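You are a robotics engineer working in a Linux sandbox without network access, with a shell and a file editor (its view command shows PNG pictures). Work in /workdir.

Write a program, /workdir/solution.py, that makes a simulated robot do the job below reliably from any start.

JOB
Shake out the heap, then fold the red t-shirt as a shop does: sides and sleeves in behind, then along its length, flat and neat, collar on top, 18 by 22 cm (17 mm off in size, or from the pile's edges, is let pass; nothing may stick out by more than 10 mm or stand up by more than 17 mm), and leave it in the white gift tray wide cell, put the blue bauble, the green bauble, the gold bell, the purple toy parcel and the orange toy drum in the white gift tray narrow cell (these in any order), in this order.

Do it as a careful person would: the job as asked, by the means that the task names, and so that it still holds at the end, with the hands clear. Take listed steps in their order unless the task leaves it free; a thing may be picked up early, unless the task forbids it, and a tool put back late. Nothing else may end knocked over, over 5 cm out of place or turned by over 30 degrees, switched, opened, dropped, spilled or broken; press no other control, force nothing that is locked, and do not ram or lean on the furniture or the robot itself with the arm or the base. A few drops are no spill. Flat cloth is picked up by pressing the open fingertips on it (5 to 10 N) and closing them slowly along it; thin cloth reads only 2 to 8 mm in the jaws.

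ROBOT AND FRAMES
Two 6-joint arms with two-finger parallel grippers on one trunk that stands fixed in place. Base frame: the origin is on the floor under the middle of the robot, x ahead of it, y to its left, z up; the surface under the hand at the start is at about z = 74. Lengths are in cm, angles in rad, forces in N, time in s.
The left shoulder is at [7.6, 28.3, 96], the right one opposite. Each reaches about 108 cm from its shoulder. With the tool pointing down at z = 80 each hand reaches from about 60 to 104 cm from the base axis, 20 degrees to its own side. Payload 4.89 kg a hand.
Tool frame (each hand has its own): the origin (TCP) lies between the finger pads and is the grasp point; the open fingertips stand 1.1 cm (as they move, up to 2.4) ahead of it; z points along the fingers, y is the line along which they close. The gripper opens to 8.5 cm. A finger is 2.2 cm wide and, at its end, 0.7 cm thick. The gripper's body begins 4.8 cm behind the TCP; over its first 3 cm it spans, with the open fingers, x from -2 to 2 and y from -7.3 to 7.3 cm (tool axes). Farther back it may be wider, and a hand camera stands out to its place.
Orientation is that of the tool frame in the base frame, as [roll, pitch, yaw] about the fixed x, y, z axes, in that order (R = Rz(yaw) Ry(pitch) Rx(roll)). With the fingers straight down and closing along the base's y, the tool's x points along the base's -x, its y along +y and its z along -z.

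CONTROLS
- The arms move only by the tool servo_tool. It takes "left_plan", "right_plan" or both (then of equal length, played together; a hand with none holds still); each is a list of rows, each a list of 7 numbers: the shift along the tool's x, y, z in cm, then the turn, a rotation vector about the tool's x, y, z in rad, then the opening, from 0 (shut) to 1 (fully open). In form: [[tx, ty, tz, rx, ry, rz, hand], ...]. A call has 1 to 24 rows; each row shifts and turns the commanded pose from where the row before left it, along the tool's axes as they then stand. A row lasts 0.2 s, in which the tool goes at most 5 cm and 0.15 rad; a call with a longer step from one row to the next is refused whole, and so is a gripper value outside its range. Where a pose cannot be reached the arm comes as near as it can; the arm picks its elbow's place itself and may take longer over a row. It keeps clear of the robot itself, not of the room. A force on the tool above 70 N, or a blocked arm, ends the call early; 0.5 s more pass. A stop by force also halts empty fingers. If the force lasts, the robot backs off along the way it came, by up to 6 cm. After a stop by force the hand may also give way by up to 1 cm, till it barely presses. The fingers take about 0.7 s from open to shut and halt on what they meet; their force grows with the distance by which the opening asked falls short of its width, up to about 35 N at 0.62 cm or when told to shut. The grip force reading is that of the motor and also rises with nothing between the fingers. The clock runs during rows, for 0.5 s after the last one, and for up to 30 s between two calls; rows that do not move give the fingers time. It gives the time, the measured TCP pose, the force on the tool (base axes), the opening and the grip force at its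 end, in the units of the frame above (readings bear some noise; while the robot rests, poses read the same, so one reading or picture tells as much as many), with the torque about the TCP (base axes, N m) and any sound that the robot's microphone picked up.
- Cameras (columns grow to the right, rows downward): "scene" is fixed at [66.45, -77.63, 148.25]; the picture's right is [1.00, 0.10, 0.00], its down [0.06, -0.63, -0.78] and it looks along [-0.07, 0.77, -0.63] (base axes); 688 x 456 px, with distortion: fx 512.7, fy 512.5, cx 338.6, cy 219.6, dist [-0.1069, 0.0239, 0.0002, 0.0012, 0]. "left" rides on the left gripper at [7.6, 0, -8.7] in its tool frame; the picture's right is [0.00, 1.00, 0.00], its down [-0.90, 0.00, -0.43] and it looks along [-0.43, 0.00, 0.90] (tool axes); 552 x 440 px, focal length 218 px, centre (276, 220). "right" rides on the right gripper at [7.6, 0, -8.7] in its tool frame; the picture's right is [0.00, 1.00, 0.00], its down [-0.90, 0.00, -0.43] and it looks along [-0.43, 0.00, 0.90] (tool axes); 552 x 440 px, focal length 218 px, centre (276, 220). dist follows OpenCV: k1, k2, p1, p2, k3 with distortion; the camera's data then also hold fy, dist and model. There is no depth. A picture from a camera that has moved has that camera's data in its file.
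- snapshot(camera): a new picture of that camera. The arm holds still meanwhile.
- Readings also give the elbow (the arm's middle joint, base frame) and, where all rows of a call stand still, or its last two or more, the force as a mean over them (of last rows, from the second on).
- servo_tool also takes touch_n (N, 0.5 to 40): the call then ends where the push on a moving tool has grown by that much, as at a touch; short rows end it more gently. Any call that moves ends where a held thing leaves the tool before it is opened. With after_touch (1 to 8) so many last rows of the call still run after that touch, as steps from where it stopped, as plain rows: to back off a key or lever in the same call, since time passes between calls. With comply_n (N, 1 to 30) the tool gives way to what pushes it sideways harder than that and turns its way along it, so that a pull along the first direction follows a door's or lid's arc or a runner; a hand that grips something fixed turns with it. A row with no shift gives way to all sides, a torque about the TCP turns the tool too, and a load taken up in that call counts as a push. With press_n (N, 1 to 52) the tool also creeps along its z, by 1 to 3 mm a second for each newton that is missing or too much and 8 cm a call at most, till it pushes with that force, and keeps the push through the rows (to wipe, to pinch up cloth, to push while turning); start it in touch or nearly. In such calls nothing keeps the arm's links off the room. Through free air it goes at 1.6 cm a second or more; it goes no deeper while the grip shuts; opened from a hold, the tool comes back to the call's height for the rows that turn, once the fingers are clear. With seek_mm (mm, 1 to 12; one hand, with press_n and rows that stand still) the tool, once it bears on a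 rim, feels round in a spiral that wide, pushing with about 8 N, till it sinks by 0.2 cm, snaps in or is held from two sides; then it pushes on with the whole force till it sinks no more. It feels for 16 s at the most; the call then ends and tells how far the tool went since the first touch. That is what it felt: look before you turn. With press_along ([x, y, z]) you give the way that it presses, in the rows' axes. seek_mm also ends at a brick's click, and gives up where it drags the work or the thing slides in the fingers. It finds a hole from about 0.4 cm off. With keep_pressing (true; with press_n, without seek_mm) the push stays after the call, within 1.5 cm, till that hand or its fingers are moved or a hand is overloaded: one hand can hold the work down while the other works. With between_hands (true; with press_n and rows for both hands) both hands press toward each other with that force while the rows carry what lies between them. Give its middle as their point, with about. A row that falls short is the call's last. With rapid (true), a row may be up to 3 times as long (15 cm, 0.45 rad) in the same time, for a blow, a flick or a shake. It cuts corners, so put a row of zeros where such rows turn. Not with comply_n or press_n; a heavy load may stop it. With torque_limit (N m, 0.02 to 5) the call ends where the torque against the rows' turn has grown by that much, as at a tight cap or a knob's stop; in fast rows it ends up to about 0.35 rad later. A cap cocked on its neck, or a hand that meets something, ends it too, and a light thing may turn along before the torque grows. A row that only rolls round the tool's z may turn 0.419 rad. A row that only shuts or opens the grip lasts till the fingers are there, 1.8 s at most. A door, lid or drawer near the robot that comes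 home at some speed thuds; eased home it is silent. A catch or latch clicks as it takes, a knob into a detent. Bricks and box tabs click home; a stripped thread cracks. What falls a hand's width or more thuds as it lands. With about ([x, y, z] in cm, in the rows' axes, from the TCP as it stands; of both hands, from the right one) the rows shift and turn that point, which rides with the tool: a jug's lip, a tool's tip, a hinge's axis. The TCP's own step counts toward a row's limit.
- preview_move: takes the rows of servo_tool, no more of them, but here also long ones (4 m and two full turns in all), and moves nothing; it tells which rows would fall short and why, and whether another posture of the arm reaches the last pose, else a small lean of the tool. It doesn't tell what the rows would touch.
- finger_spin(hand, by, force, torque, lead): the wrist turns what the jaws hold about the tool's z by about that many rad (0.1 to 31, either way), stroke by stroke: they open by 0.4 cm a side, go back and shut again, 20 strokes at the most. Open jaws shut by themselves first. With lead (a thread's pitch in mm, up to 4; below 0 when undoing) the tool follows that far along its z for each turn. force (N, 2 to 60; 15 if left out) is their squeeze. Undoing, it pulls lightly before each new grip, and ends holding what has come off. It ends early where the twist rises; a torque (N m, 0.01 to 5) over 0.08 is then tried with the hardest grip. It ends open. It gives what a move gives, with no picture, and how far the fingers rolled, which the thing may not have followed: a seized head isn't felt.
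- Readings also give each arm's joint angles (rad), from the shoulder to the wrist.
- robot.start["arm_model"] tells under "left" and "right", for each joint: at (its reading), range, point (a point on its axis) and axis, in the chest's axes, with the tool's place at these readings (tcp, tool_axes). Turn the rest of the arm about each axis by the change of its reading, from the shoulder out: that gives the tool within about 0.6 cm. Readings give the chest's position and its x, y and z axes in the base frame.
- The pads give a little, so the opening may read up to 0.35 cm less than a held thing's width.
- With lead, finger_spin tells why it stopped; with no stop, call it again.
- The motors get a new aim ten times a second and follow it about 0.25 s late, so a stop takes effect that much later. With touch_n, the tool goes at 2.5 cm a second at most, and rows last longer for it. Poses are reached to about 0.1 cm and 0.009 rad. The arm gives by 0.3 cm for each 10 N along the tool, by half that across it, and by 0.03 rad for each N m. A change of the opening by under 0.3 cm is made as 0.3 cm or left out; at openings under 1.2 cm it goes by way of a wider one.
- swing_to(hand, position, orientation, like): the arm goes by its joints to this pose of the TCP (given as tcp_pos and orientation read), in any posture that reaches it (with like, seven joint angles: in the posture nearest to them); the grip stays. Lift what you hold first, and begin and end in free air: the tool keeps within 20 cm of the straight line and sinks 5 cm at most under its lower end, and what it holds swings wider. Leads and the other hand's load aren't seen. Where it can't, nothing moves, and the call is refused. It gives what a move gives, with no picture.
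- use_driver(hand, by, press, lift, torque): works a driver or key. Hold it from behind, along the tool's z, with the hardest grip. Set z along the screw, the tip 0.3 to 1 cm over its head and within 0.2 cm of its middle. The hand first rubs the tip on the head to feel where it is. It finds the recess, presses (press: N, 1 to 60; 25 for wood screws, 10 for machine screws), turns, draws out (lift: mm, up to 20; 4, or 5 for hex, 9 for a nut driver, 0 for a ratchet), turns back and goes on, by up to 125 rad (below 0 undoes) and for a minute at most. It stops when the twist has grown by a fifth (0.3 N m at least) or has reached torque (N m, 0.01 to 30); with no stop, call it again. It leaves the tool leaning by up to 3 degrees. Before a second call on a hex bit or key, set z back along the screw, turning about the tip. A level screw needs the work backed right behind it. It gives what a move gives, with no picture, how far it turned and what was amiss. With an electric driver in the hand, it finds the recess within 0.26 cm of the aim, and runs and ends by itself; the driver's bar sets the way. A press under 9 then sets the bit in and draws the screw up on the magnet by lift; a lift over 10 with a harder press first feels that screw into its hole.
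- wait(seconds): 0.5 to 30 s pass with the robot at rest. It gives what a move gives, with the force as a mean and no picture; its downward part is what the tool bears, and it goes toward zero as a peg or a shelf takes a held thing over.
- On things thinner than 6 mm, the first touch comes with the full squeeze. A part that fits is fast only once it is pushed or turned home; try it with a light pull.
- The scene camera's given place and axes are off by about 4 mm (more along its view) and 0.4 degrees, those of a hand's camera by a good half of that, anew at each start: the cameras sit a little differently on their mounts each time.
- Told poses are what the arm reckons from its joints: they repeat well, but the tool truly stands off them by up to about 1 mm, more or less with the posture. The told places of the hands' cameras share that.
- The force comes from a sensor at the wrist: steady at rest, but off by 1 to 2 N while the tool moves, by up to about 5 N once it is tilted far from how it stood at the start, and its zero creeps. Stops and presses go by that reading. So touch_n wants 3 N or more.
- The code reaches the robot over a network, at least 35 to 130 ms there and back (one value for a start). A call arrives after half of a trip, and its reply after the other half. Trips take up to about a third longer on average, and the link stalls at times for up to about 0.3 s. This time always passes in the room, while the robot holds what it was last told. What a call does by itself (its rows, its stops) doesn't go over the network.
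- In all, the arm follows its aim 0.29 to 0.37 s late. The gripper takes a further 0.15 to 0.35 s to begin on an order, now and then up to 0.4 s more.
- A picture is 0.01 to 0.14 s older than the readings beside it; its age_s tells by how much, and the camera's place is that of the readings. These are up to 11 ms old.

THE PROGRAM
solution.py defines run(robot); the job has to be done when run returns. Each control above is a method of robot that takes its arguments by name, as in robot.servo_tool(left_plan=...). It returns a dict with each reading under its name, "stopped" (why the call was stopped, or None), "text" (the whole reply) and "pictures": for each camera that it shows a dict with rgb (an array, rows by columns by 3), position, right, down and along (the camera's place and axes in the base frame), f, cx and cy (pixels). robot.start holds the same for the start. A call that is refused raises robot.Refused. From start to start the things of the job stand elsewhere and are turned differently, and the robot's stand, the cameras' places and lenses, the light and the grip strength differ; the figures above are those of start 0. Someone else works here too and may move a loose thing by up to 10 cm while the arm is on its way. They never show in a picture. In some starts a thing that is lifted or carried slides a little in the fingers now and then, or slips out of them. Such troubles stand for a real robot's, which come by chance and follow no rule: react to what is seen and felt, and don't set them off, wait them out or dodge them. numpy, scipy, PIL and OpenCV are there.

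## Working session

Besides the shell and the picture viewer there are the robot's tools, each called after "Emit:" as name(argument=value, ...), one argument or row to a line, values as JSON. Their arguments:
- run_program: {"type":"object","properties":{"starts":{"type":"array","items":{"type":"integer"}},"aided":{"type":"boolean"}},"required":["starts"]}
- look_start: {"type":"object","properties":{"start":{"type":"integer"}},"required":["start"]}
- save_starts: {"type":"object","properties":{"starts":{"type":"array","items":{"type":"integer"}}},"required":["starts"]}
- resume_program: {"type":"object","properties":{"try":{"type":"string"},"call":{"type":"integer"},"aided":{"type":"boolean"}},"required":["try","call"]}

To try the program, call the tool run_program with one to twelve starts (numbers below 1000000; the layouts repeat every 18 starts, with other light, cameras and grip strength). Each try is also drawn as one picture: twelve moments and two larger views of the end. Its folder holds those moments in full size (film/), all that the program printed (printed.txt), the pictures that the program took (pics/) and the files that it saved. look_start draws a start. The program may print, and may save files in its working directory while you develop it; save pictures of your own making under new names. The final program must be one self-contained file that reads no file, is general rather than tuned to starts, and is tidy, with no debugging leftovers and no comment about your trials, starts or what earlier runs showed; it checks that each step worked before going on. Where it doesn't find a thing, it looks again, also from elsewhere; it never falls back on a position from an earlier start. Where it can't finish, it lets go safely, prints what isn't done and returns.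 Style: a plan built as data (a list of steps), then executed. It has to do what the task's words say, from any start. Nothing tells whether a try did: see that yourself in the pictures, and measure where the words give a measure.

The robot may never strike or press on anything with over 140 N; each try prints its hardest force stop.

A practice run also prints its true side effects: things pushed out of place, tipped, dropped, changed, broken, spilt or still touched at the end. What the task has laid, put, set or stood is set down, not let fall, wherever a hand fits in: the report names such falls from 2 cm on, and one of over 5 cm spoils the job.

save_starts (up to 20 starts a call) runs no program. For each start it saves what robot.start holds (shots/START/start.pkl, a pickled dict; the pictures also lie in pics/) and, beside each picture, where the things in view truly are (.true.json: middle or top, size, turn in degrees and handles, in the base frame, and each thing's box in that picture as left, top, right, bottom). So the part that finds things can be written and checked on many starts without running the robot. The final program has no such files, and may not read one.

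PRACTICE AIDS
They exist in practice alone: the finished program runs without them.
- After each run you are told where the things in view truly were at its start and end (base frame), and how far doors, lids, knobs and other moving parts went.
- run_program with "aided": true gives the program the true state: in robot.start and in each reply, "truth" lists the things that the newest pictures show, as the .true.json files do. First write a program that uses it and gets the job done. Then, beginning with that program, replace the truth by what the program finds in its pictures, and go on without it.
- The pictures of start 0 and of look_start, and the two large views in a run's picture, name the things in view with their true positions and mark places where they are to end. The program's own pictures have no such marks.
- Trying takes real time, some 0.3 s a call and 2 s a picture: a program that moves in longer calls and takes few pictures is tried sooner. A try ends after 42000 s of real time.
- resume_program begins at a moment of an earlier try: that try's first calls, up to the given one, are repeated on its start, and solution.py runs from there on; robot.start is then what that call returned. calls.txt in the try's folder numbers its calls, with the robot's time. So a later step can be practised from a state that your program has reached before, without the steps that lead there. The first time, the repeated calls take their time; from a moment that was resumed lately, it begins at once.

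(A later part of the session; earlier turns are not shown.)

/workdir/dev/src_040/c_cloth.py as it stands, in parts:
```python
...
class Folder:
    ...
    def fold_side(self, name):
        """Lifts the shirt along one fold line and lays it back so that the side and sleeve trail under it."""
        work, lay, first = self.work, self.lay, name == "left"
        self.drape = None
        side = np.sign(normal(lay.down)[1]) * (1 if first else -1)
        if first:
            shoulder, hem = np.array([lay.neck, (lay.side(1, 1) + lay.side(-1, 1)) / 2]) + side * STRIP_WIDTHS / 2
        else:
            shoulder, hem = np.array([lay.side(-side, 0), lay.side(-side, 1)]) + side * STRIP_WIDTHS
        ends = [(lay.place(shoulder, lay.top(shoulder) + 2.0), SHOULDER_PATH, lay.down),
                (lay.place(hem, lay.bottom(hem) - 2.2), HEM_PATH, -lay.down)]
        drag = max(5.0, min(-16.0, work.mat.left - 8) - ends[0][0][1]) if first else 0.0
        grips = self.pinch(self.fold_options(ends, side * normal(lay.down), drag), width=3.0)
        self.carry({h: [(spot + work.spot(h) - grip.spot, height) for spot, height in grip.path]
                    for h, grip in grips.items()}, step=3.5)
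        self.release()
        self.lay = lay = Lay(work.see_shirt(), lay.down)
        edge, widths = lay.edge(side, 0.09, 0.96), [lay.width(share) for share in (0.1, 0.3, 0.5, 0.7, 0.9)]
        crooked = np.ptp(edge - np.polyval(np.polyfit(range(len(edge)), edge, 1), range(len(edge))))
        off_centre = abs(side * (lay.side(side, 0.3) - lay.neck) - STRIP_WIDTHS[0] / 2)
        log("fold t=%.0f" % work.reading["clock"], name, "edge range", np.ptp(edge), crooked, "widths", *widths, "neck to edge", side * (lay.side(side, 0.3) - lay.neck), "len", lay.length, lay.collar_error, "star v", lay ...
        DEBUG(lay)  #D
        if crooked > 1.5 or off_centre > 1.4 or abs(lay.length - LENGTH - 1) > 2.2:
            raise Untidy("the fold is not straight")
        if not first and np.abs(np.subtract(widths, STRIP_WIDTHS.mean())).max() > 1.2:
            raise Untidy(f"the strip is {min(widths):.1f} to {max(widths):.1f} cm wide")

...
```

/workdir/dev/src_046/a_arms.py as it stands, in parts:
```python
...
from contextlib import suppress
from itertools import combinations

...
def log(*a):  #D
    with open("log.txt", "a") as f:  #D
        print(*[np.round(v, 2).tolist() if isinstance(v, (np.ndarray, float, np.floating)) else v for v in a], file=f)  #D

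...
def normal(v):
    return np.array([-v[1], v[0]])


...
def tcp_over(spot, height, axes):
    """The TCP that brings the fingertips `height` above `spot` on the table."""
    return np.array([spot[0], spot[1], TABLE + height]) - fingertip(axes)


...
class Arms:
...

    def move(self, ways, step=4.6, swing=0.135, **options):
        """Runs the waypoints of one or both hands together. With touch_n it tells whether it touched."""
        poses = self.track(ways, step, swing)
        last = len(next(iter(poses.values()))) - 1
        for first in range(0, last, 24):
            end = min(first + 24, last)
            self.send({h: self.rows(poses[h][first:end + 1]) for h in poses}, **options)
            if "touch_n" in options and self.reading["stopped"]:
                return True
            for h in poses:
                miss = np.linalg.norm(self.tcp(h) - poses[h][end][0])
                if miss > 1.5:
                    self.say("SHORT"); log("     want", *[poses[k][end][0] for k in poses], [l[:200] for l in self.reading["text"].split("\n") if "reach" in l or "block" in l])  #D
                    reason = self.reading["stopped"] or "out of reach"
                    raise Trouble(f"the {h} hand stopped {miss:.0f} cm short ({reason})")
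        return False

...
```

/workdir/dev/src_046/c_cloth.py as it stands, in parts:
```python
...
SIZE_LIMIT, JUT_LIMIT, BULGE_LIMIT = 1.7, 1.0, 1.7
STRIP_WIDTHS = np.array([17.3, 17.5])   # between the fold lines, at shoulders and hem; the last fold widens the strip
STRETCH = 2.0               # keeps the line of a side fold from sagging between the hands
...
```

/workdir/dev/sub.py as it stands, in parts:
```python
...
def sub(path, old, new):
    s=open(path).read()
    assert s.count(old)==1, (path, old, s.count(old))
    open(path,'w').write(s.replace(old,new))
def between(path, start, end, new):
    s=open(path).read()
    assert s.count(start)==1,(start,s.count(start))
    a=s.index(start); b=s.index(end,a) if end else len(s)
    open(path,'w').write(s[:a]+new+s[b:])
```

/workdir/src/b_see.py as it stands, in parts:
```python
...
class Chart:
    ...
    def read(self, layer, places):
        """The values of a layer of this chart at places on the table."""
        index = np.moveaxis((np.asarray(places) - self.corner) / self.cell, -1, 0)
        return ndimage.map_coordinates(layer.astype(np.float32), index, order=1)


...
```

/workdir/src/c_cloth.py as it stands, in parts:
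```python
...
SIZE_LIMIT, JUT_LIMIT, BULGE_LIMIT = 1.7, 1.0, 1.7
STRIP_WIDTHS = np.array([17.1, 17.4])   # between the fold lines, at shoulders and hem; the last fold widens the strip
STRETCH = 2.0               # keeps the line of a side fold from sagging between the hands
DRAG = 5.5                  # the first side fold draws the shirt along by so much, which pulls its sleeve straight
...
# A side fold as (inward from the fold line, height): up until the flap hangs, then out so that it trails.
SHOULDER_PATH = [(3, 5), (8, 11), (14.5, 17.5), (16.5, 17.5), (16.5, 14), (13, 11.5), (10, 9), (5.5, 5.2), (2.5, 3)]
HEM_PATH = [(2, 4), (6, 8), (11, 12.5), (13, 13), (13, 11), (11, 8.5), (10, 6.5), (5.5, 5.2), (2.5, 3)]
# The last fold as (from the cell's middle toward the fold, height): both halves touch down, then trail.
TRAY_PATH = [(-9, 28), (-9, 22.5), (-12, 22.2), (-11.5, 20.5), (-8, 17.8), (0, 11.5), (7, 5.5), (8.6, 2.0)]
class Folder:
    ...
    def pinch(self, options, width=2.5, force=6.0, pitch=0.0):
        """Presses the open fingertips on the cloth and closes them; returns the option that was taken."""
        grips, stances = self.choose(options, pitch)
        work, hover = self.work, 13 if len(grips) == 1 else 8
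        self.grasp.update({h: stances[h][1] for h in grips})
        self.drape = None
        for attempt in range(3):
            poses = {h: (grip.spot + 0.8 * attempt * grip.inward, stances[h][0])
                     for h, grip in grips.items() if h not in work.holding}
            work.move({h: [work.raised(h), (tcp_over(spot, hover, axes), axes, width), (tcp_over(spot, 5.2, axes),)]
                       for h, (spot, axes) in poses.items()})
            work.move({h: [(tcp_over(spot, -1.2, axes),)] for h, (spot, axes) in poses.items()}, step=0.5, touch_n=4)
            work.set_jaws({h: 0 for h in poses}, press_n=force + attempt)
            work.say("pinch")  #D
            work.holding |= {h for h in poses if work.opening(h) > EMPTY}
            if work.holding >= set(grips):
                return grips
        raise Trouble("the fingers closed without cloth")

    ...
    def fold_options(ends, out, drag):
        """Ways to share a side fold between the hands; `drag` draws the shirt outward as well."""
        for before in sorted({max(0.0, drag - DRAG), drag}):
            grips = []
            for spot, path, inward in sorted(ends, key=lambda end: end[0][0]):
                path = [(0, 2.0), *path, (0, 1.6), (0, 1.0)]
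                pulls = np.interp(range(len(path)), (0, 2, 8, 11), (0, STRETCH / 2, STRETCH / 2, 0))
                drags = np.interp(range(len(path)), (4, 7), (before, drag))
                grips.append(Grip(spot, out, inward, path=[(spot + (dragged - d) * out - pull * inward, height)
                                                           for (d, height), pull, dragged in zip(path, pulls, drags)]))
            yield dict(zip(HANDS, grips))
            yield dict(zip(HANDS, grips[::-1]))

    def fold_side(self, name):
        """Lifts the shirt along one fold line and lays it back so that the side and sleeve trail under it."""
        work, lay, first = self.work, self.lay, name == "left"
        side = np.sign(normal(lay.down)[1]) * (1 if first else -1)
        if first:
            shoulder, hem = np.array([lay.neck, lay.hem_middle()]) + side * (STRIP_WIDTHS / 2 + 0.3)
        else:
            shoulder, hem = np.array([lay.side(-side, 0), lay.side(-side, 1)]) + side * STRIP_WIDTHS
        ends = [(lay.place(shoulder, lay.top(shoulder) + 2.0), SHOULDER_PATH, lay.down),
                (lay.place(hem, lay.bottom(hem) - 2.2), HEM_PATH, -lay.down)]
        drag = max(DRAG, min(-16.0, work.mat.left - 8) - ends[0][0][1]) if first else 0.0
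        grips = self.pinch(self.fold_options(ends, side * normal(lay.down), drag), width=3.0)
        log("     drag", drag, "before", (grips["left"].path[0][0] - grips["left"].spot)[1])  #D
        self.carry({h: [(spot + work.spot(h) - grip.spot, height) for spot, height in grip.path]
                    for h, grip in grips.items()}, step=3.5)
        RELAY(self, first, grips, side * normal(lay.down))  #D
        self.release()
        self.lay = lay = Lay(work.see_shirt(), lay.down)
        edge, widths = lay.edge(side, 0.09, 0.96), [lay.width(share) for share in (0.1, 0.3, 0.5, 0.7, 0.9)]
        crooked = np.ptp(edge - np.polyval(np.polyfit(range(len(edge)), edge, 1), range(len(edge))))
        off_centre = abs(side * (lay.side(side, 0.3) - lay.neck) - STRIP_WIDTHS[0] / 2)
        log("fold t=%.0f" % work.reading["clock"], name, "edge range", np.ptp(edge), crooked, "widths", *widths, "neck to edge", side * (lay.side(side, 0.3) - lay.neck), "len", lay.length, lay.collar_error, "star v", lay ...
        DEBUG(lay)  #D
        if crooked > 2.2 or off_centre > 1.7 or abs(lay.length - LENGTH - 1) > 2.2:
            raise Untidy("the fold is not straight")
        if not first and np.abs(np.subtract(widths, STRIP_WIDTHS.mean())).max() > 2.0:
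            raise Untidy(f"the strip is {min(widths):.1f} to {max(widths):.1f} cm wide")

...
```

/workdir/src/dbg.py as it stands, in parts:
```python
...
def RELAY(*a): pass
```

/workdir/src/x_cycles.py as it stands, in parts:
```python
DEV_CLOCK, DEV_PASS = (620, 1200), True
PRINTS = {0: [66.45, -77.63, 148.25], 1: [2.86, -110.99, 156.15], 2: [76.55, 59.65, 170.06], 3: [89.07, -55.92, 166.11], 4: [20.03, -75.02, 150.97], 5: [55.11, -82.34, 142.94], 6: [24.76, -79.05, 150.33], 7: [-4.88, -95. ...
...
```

```bash
cd /workdir && cat > dev/relay.py <<'EOF'
import sys,glob,re,numpy as np
for d in sorted(sum([glob.glob('/workdir/runs/'+g) for g in sys.argv[1:]],[]),key=lambda d:(d.split('/')[-1][:3],int(d.split('start')[1]))):
    L=open(d+'/log.txt').read().split('\n'); tag=None; out=d.split('/')[-1].replace('start','').ljust(7)
    for l in L:
        if l.startswith('LAID'): tag=l[5]+l[-1]
        if 'TRUE' in l:
            c=np.array(eval(l.split('TRUE')[1].split('neck')[0])); n=np.array(eval(l.split('neck')[1].split('top')[0])); t=float(l.split('top')[1].split()[0])-74; op=float(l.split('open')[1].split()[0])
            if tag:
                out+=' | %s t%.1f o%.2f n%4.1f s %4.1f %4.1f'%(tag,t,op,n[1]-n0[1],c[2+first][1]-n0[1],c[3-first][1]-n0[1]); tag=None
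        if l.startswith('lay len'): first=0 if c[2][1]>c[3][1] else 1
        if l.startswith('fold') and 'left' in l:
            n0=n; out+=' t1 %.1f s1 %4.1f'%(t,c[2+first][1]-n0[1])
        if l.startswith('fold') and 'right' in l:
            out+=' | t%.1f o%.2f n%4.1f s %4.1f %4.1f'%(t,op,n[1]-n0[1],c[2+first][1]-n0[1],c[3-first][1]-n0[1])
    print(out)
EOF
python3 dev/relay.py '049_*' '050_*'; python3 dev/tab2.py '050_*' | cut -c1-8,44-; grep -h "^fold.*left" runs/050_*/log.txt; grep -B8 -A4 SHORT runs/050_start11/log.txt | cut -c1-400
```

```text
049_0   t1 2.7 s1 -4.0 | t2.5 o0.49 n-1.4 s -6.0  5.8
049_2   t1 2.3 s1 -5.4 | t3.6 o0.48 n-1.5 s -7.4  2.9
049_3   t1 2.5 s1 -4.9 | t3.8 o0.50 n-1.5 s -6.9  1.8
049_8   t1 2.7 s1 -1.1 | t3.1 o0.47 n-0.9 s -4.0  1.2
049_10  t1 2.9 s1 -2.8 | t2.9 o0.51 n-0.5 s -3.0  4.0
049_11  t1 2.4 s1 -1.7 | t3.0 o0.45 n-1.1 s -3.9  0.2
049_12  t1 2.3 s1 -5.1 | t3.0 o0.50 n-0.8 s -6.6  4.5
049_13  t1 1.9 s1 -7.1 | t2.8 o0.50 n-0.7 s -8.0  1.0
049_14  t1 2.8 s1 -4.0 | t2.6 o0.50 n-1.4 s -5.4  4.3
049_15  t1 2.4 s1 -5.0 | t2.7 o0.50 n-0.8 s -6.7  3.3
049_16  t1 2.6 s1 -4.7 | t2.8 o0.48 n-1.1 s -7.4  3.4
049_17  t1 2.5 s1 -4.0 | t3.8 o0.49 n-0.5 s -5.0  3.2
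050_0   t1 2.8 s1 -2.5 | f1 t3.2 o0.45 n-1.7 s -5.2  3.5 | a0 t2.9 o0.45 n-1.3 s -6.1  4.3 | a1 t2.7 o0.44 n-1.1 s -6.9  5.2 | a2 t3.4 o0.44 n-1.2 s -6.4  6.1 | t3.4 o0.44 n-1.1 s -6.3  6.1
050_2   t1 2.1 s1 -5.5 | f2 t2.7 o0.47 n-0.7 s -8.1  5.9 | a1 t2.8 o0.45 n-0.9 s -9.3  4.6 | a2 t3.2 o0.44 n-0.9 s -9.2  5.5 | a3 t3.4 o0.41 n-0.6 s -10.1  4.9 | t3.2 o0.42 n-0.5 s -10.1  5.0
050_3   t1 2.6 s1 -6.2 | f3 t2.5 o0.50 n-1.5 s -8.7  4.2 | a2 t2.8 o0.48 n-1.7 s -9.7  4.7 | a3 t3.3 o0.46 n-1.9 s -11.2  1.5 | a0 t3.1 o0.45 n-2.0 s -11.8  1.7 | t2.9 o0.46 n-1.7 s -11.8  2.1
050_5   t1 2.9 s1 -6.2 | f2 t2.2 o0.50 n-0.7 s -8.1  4.0 | a3 t3.4 o0.45 n-0.5 s -10.5  3.3 | a2 t3.6 o0.43 n-0.6 s -11.4  4.3 | a1 t3.6 o0.41 n-0.3 s -12.2  4.1 | t3.4 o0.42 n-0.3 s -12.1  4.1
050_6   t1 2.5 s1 -1.6 | f3 t3.0 o0.45 n-1.7 s -4.9  2.9 | a0 t3.1 o0.43 n-1.9 s -6.0  2.9 | a1 t3.2 o0.42 n-1.7 s -5.3  4.3 | a2 t3.6 o0.39 n-1.9 s -4.7  4.6 | t3.4 o0.40 n-1.8 s -4.7  4.7
050_7   t1 2.6 s1 -5.4 | f1 t2.9 o0.46 n-1.3 s -7.8  4.3 | a1 t2.6 o0.45 n-1.4 s -8.6  5.4 | a2 t2.5 o0.43 n-1.6 s -8.4  5.7 | a3 t3.0 o0.38 n-1.6 s -10.7  4.4 | t2.7 o0.39 n-1.2 s -10.6  4.5
050_8   t1 2.5 s1 -4.8 | f1 t4.3 o0.46 n-1.2 s -6.6  3.8 | a3 t4.1 o0.46 n-1.1 s -7.0  7.3 | a0 t4.3 o0.45 n-0.8 s -7.6  5.3 | a1 t4.4 o0.44 n-0.9 s -7.6  6.8 | t4.3 o0.45 n-0.9 s -7.6  6.8
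050_9   t1 2.4 s1 -0.3 | f1 t3.0 o0.46 n-1.2 s -3.2  3.5 | a2 t4.4 o0.42 n-1.4 s -3.4  5.3 | a1 t4.3 o0.41 n-1.6 s -4.4  4.2 | a0 t4.6 o0.39 n-1.7 s -5.7  2.6 | t4.4 o0.39 n-1.6 s -5.7  2.7
050_10  t1 2.6 s1 -4.5 | f2 t3.5 o0.47 n-1.4 s -7.5  4.4 | a0 t3.8 o0.46 n-1.5 s -8.1  3.6 | a3 t3.7 o0.45 n-1.1 s -9.3  3.8 | a2 t3.6 o0.44 n-1.2 s -9.3  4.3 | t3.4 o0.45 n-1.0 s -9.3  4.4
050_11  t1 2.4 s1 -5.1 t1 2.5 s1 -4.9 | f3 t3.3 o0.45 n-1.5 s -7.0  5.0 | a1 t3.8 o0.43 n-1.4 s -6.1  5.6 | a0 t4.2 o0.42 n-1.4 s -6.9  5.5 | a3 t4.1 o0.40 n-1.5 s -6.7  6.1 | t4.1 o0.42 n-1.3 s -6.5  6.2
050_12  t1 2.5 s1 -0.1 | f2 t2.5 o0.50 n-1.4 s -1.5  4.8 | a2 t2.8 o0.48 n-1.3 s -2.8  3.6 | a3 t2.8 o0.44 n-1.5 s -5.0  1.8 | a0 t3.0 o0.42 n-1.5 s -6.0  1.2 | t3.0 o0.43 n-1.3 s -6.0  1.3
050_17  t1 2.1 s1 -5.7 | f3 t2.9 o0.47 n-1.0 s -8.7  5.6 | a3 t2.9 o0.46 n-1.1 s -9.9  5.8 | a0 t2.8 o0.46 n-1.1 s -10.5  5.1 | a1 t2.9 o0.45 n-1.2 s -10.5  5.2 | t2.9 o0.46 n-1.1 s -10.5  5.2
050_0     | 15.5 13.9 15.7 n 9.6 6.5 t3.4 | L21.3 W16.0 U14.9 15.8 14.8 14.4 h4.5(4.5) b1.2 j 0.6 0.5 0.7 -1
050_2     | 15.4 14.7 12.8 n 8.8 8.2 t3.2 | L21.9 W16.3 U15.1 15.4 15.2 14.3 h4.4(4.3) b1.5 j 1.0 0.2 0.6 -1
050_3     | 14.6 14.7 16.7 n 8.5 10.7 t2.9 | L22.8 W18.3 U16.3 16.0 16.9 15.0 h4.6(4.8) b1.2 j 1.5 0.5 2.2 -1
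050_5     | 15.8 14.5 12.1 n 8.6 10.6 t3.4 | L22.3 W17.5 U15.9 15.9 16.4 15.0 h3.9(3.9) b1.1 j 1.4 0.2 0.6 -1
050_6     | 15.2 13.9 12.3 n 9.3 7.1 t3.4 | L21.2 W15.3 U14.7 15.0 14.7 14.3 h4.5(4.5) b1.2 j 0.3 0.3 0.9 -1
050_7     | 15.5 12.5 11.5 n 8.7 8.7 t2.7 | L21.7 W15.1 U14.4 15.0 14.1 13.6 h4.2(4.2) b0.9 j 0.4 0.3 0.3 -1
050_8     | 15.7 15.1 16.1 n 9.2 7.7 t4.3 | L21.9 W17.6 U15.8 15.7 16.1 14.8 h4.7(4.8) b1.9 j 0.4 1.4 0.7 -1
050_9     | 13.7 13.8 14.1 n 9.2 8.2 t4.4 | L21.3 W16.4 U14.6 14.0 15.8 13.7 h4.9(4.8) b1.8 j 1.6 0.2 1.7 -1
050_10    | 15.9 14.5 16.0 n 8.9 8.7 t3.4 | L21.4 W16.4 U15.8 15.8 15.9 14.8 h4.6(4.6) b1.1 j 0.3 0.3 1.2 -1
050_11    | 15.6 14.9 15.3 n 9.1 6.9 t4.1 | L23.1 W17.1 U15.8 16.2 16.0 14.8 h4.8(4.7) b1.4 j 0.9 0.4 0.7 -1
050_12    | 13.6 14.1 15.8 n 9.3 7.9 t3.0 | L22.5 W17.1 U14.6 13.2 14.6 13.9 h4.1(4.1) b0.9 j 1.8 0.7 1.8 -1
050_17    | 15.1 15.5 16.6 n 8.5 9.7 t2.9 | L22.2 W16.7 U15.8 15.5 15.9 15.1 h4.0(4.0) b1.2 j 0.7 0.2 0.9 -1
fold t=113 left edge range 0.5 0.41 widths 28.4 31.8 25.55 25.4 25.3 neck to edge 9.56 len 43.02 0.13 star v 10.92
fold t=182 left edge range 0.8 0.39 widths 28.05 29.9 24.2 24.3 24.6 neck to edge 8.94 len 43.09 0.44 star v 11.06
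fold t=227 left edge range 1.1 0.99 widths 28.8 27.4 24.8 25.1 24.55 neck to edge 8.94 len 41.35 0.27 star v 10.84
fold t=472 left edge range 0.8 0.88 widths 29.65 32.7 24.9 24.5 24.5 neck to edge 9.1 len 42.44 0.2 star v 10.91
fold t=184 left edge range 0.6 0.6 widths 29.0 32.2 25.3 24.9 25.1 neck to edge 9.28 len 43.67 0.15 star v 11.09
fold t=188 left edge range 0.5 0.36 widths 28.1 31.8 24.2 24.2 24.0 neck to edge 8.54 len 43.17 0.11 star v 11.17
fold t=146 left edge range 0.4 0.42 widths 28.2 31.8 25.1 25.2 25.3 neck to edge 8.84 len 43.18 0.15 star v 10.8
fold t=125 left edge range 0.7 0.47 widths 27.1 30.9 24.4 24.1 24.1 neck to edge 8.54 len 42.9 0.18 star v 10.87
fold t=175 left edge range 0.8 0.46 widths 26.75 29.6 24.3 24.0 24.0 neck to edge 8.55 len 43.16 0.17 star v 10.84
fold t=119 left edge range 0.6 0.7 widths 28.7 31.8 25.3 25.0 24.9 neck to edge 9.3 len 43.13 0.08 star v 10.92
fold t=177 left edge range 0.9 0.63 widths 28.6 30.7 24.1 23.9 24.0 neck to edge 8.71 len 42.86 0.25 star v 11.13
fold t=116 left edge range 0.4 0.63 widths 28.5 31.6 25.1 25.1 25.1 neck to edge 9.23 len 42.56 0.3 star v 11.37
fold t=176 left edge range 0.7 0.48 widths 28.3 28.9 25.1 25.1 25.4 neck to edge 9.16 len 43.05 0.11 star v 10.8
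     TRUE [[26.2, -22.4, 74.2], [28.9, -53.1, 74.2], [57.1, -57.7, 75.2], [56.8, -21.7, 74.1]] neck [66.0, -43.6, 74.2] top 76.7 open 0.89 corners [[26.6, -54.4, 75.2], [58.5, -61.8, 74.9], [61.9, -24.0, 75.4], [26.2, -22.4, 74.2]] c [46.6, -40.9, 74.5]
drape t=200 apart 29.84 trail 1.0 match 0.94 [2.99, -41.37, 5.92, 0.04, -1.73] flat True print 68.04 {'hem': 2, 'sleeves': 2}
lay len 41.84 collar err 0.16 widths 32.4 32.1 down [-0.99, 0.14] neck off 0.19 star v 10.83
   PREVIEW left hand would fall short: row 8 (row 8: the arm would meet the other arm; short by 0.8 cm and 0.052 rad; another posture of the arm reaches the last pose)
   pinch t=214/3887 l[64.4, -34.5, 76.8] F[-1, 0, 7] o=0.41 g=6 r[28.0, -29.2, 76.9] F[0, -1, 7] o=0.41 g=7
     drag 13.6 before 8.02
     TRUE [[26.1, -20.0, 74.2], [29.0, -38.9, 74.2], [58.8, -44.2, 75.2], [58.0, -34.6, 74.2]] neck [67.5, -29.5, 74.2] top 76.4 open 0.69 corners [[60.2, -48.3, 74.9], [67.3, -20.8, 74.9], [27.7, -14.9, 75.0], [27.6, -39.3, 75.0]] c [48.0, -29.9, 74.5]
fold t=227 left edge range 1.1 0.99 widths 28.8 27.4 24.8 25.1 24.55 neck to edge 8.94 len 41.35 0.27 star v 10.84
   SHORT t=232/4114 l[33.3, -27.0, 87.2] F[0, -1, -2] o=3.56 g=0 r[63.8, -37.5, 88.3] F[0, 0, 1] o=3.49 g=0
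     want [29.73, -32.24, 81.8] [64.46, -36.98, 81.6] ['left hand out of reach, approached as far as the arm can: row 11 (row 11: the arm would meet the other arm; short by 2.3 cm and 0.017 rad)', 'right hand out of reach, approached as far as the arm can: row 11 (row 11: the arm would meet the other arm; short by 1.0 cm and 0.0 rad)']
TROUBLE t=232 fold the right side in0 the left hand stopped 8 cm short (out of reach)
     TRUE [[26.1, -20.0, 74.2], [29.0, -38.9, 74.2], [58.8, -44.2, 75.2], [58.0, -34.6, 74.2]] neck [67.5, -29.5, 74.2] top 76.4 open 0.69 corners [[60.2, -48.3, 74.9], [67.3, -20.8, 74.9], [27.7, -14.9, 75.0], [27.6, -39.3, 75.0]] c [48.0, -29.9, 74.5]
   pinch t=249/4259 l[56.2, 5.3, 104.1] F[0, -1, -1] o=8.53 g=0 r[67.3, -23.0, 76.7] F[-1, 0, 6] o=0.36 g=5
```

```bash
cd /workdir && cat > /tmp/ed3.py <<'EOF'
exec(open('/workdir/dev/sub.py').read())
between(C,'SHOULDER_PATH = [','# The last fold as','''SHOULDER_PATH = [(3, 5), (8, 12), (13.5, 19.7), (18, 19.7), (17.7, 15), (13.7, 11.8), (10, 8.7), (5.5, 5.2), (2.5, 3)]
HEM_PATH = [(2, 4), (6, 9), (11, 14.5), (14, 15), (13.7, 11), (11.5, 8.5), (10, 6.5), (5.5, 5.2), (2.5, 3)]
''')
sub(C,'side * (STRIP_WIDTHS / 2 + 0.3)','side * STRIP_WIDTHS / 2')
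sub(C,'        RELAY(self, first, grips, side * normal(lay.down))  #D\n','')
sub(C,'np.array([17.1, 17.4])','np.array([17.3, 17.5])')
sub(A,'''    def move(self, ways, step=4.6, swing=0.135, **options):
        """Runs the waypoints of one or both hands together. With touch_n it tells whether it touched."""
''','''    def move(self, ways, step=4.6, swing=0.135, again=0, **options):
        """Runs the waypoints of one or both hands together. With touch_n it tells whether it touched.
        Where the arms are in each other's way, they head for the last waypoint anew, `again` times at most."""
''')
sub(A,'''                    reason = self.reading["stopped"] or "out of reach"
''','''                    if again and not self.reading["stopped"]:
                        return self.move({h: poses[h][-1:] for h in poses}, step, swing, again - 1, **options)
                    reason = self.reading["stopped"] or "out of reach"
''')
sub(C,'''                       for h, (spot, axes) in poses.items()})
            work.move({h: [(tcp_over(spot, -1.2''','''                       for h, (spot, axes) in poses.items()}, again=2)
            work.move({h: [(tcp_over(spot, -1.2''')
EOF
python3 /tmp/ed3.py && sed -i 's/^DEV_CLOCK, DEV_PASS = (620, 1200)/DEV_CLOCK, DEV_PASS = (100, 1200)/' src/x_cycles.py && bash dev/xb.sh "dict(starts=[0,2,3,8,10,11,6,13,15,16,12,17], cycles=1, sets=[dict(SPLAY=0.26)])" x_cycles.py && python3 dev/replay.py 049_start0 | head -12; grep -h "PREVIEW" runs/049_*/log.txt runs/050_*/log.txt | cut -c1-150; grep -c PREVIEW runs/049_*/log.txt runs/050_*/log.txt | grep -v ':0'
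```

```text
   2 s  Done: find the mat.
   2 s  Done: set0.
  48 s  Done: shake out the heap0.
  73 s  Done: spread the shirt0.
  90 s  Done: fold the left side in0.
 109 s  Done: fold the right side in0.
The pile is 17.4 to 18.3 cm wide, 21.8 cm long and 4.7 cm high; its edges stick out by 0.9 cm, the hem by -0.0 cm, and it stands up by 1.7 cm.
 152 s  Done: fold it into the wide cell0.
All steps are done.
   PREVIEW left hand would fall short: row 8 (row 8: the arm would meet the other arm; short by 1.5 cm and 0.087 rad; another posture of the arm reach
   PREVIEW right hand would fall short: row 2 (row 2: the arm would meet the other arm; short by 4.5 cm and 0.035 rad; another posture of the arm reac
   PREVIEW left hand would fall short: row 7, 8 (row 7: the arm would meet the other arm; short by 1.9 cm and 0.087 rad; another posture of the arm re
   PREVIEW right hand would fall short: row 2, 3 (row 2: the arm would meet the other arm; short by 5.4 cm and 0.035 rad; another posture of the arm r
   PREVIEW left hand would fall short: row 8 (row 8: the arm would meet the other arm; short by 0.8 cm and 0.052 rad; another posture of the arm reach
   PREVIEW right hand would fall short: row 2, 8 (row 2: the arm would meet the other arm; short by 4.1 cm and 0.017 rad; another posture of the arm r
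   PREVIEW right hand would fall short: row 2 (row 2: the arm would meet the other arm; short by 5.9 cm and 0.035 rad; another posture of the arm reac
runs/049_start11/log.txt:2
runs/049_start15/log.txt:2
runs/050_start11/log.txt:3
```

```bash
cd /workdir && cat > /tmp/ed4.py <<'EOF'
exec(open('/workdir/dev/sub.py').read())
sub(C,'        for before in sorted({max(0.0, drag - DRAG), drag}):','        for before, scale in product(sorted({max(0.0, drag - DRAG), drag}), (1.0, 0.9)):')
sub(C,'path = [(0, 2.0), *path, (0, 1.6), (0, 1.0)]','path = [(0, 2.0), *(scale * np.array(path)), (0, 1.6), (0, 1.0)]')
sub(A,'from itertools import combinations','from itertools import combinations, product')
sub(C,'"""Ways to share a side fold between the hands; `drag` draws the shirt outward as well."""','"""Ways to share a side fold between the hands, best first; `drag` draws the shirt outward as well."""')
EOF
python3 /tmp/ed4.py && bash dev/xb.sh "dict(starts=[0,2,3,8,10,11,6,13,15,16,12,17], cycles=1, sets=[dict(SPLAY=0.26)])" x_cycles.py && python3 dev/replay.py 049_start0 | head -12
```

```text
   2 s  Done: find the mat.
   2 s  Done: set0.
  48 s  Done: shake out the heap0.
  73 s  Done: spread the shirt0.
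  90 s  Done: fold the left side in0.
 109 s  Done: fold the right side in0.
The pile is 17.4 to 18.3 cm wide, 21.8 cm long and 4.7 cm high; its edges stick out by 0.9 cm, the hem by -0.0 cm, and it stands up by 1.7 cm.
 152 s  Done: fold it into the wide cell0.
All steps are done.
```

```bash
cd /workdir && ls runs | tail -3 && tail -22 solution.py | cut -c1-160 && grep -n "product\|^SHOULDER_PATH\|^STRIP_W" solution.py
```

```text
050_start7
050_start8
050_start9
            cv2.circle(im, (int(q[1]), int(q[0])), 1, (0, 255, 255), -1)
        cv2.putText(im, "%.2f" % d.match, (5, 60), 0, 0.8, (0, 255, 255), 2)
    _N[0] += 1
    cv2.imwrite("dbg_%02d.png" % _N[0], im[30:-30, 40:-40])
def RELAY(*a): pass
DEV_CLOCK, DEV_PASS = (100, 1200), True
PRINTS = {0: [66.45, -77.63, 148.25], 1: [2.86, -110.99, 156.15], 2: [76.55, 59.65, 170.06], 3: [89.07, -55.92, 166.11], 4: [20.03, -75.02, 150.97], 5: [55.11, 
X = {}
VARIANT = dict(starts=[0,2,3,8,10,11,6,13,15,16,12,17], cycles=1, sets=[dict(SPLAY=0.26)]); X.update(VARIANT)
def settings(k, cycle, folder):
    i = X["starts"].index(k)
    values = {n: np.array(v) if n == "STRIP_WIDTHS" else v for n, v in X["sets"][(i + X.get("shift", 1) * cycle) % len(X["sets"])].items()}
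    globals().update(values); folder.splay = SPLAY
    log("X", k, cycle, {n: np.round(v, 3).tolist() for n, v in values.items()})
def DEVPLAN(plan, work, folder, packer):
    here = np.array(work.robot.start["pictures"]["scene"]["position"])
    k = min(PRINTS, key=lambda k: np.linalg.norm(here - PRINTS[k]))
    steps = plan[:1]
    for cycle in range(X.get("cycles", 1)):
        steps += [Step("set%d" % cycle, settings, (k, cycle, folder), "", 0)]
        steps += [s._replace(name=s.name + str(cycle), back_to=s.back_to + str(cycle)) for s in plan[1:6]]
    return steps
7:from itertools import combinations, product
756:STRIP_WIDTHS = np.array([17.3, 17.5])   # between the fold lines, at shoulders and hem; the last fold widens the strip
764:SHOULDER_PATH = [(3, 5), (8, 12), (13.5, 19.7), (18, 19.7), (17.7, 15), (13.7, 11.8), (10, 8.7), (5.5, 5.2), (2.5, 3)]
1007:        for before, scale in product(sorted({max(0.0, drag - DRAG), drag}), (1.0, 0.9)):
```

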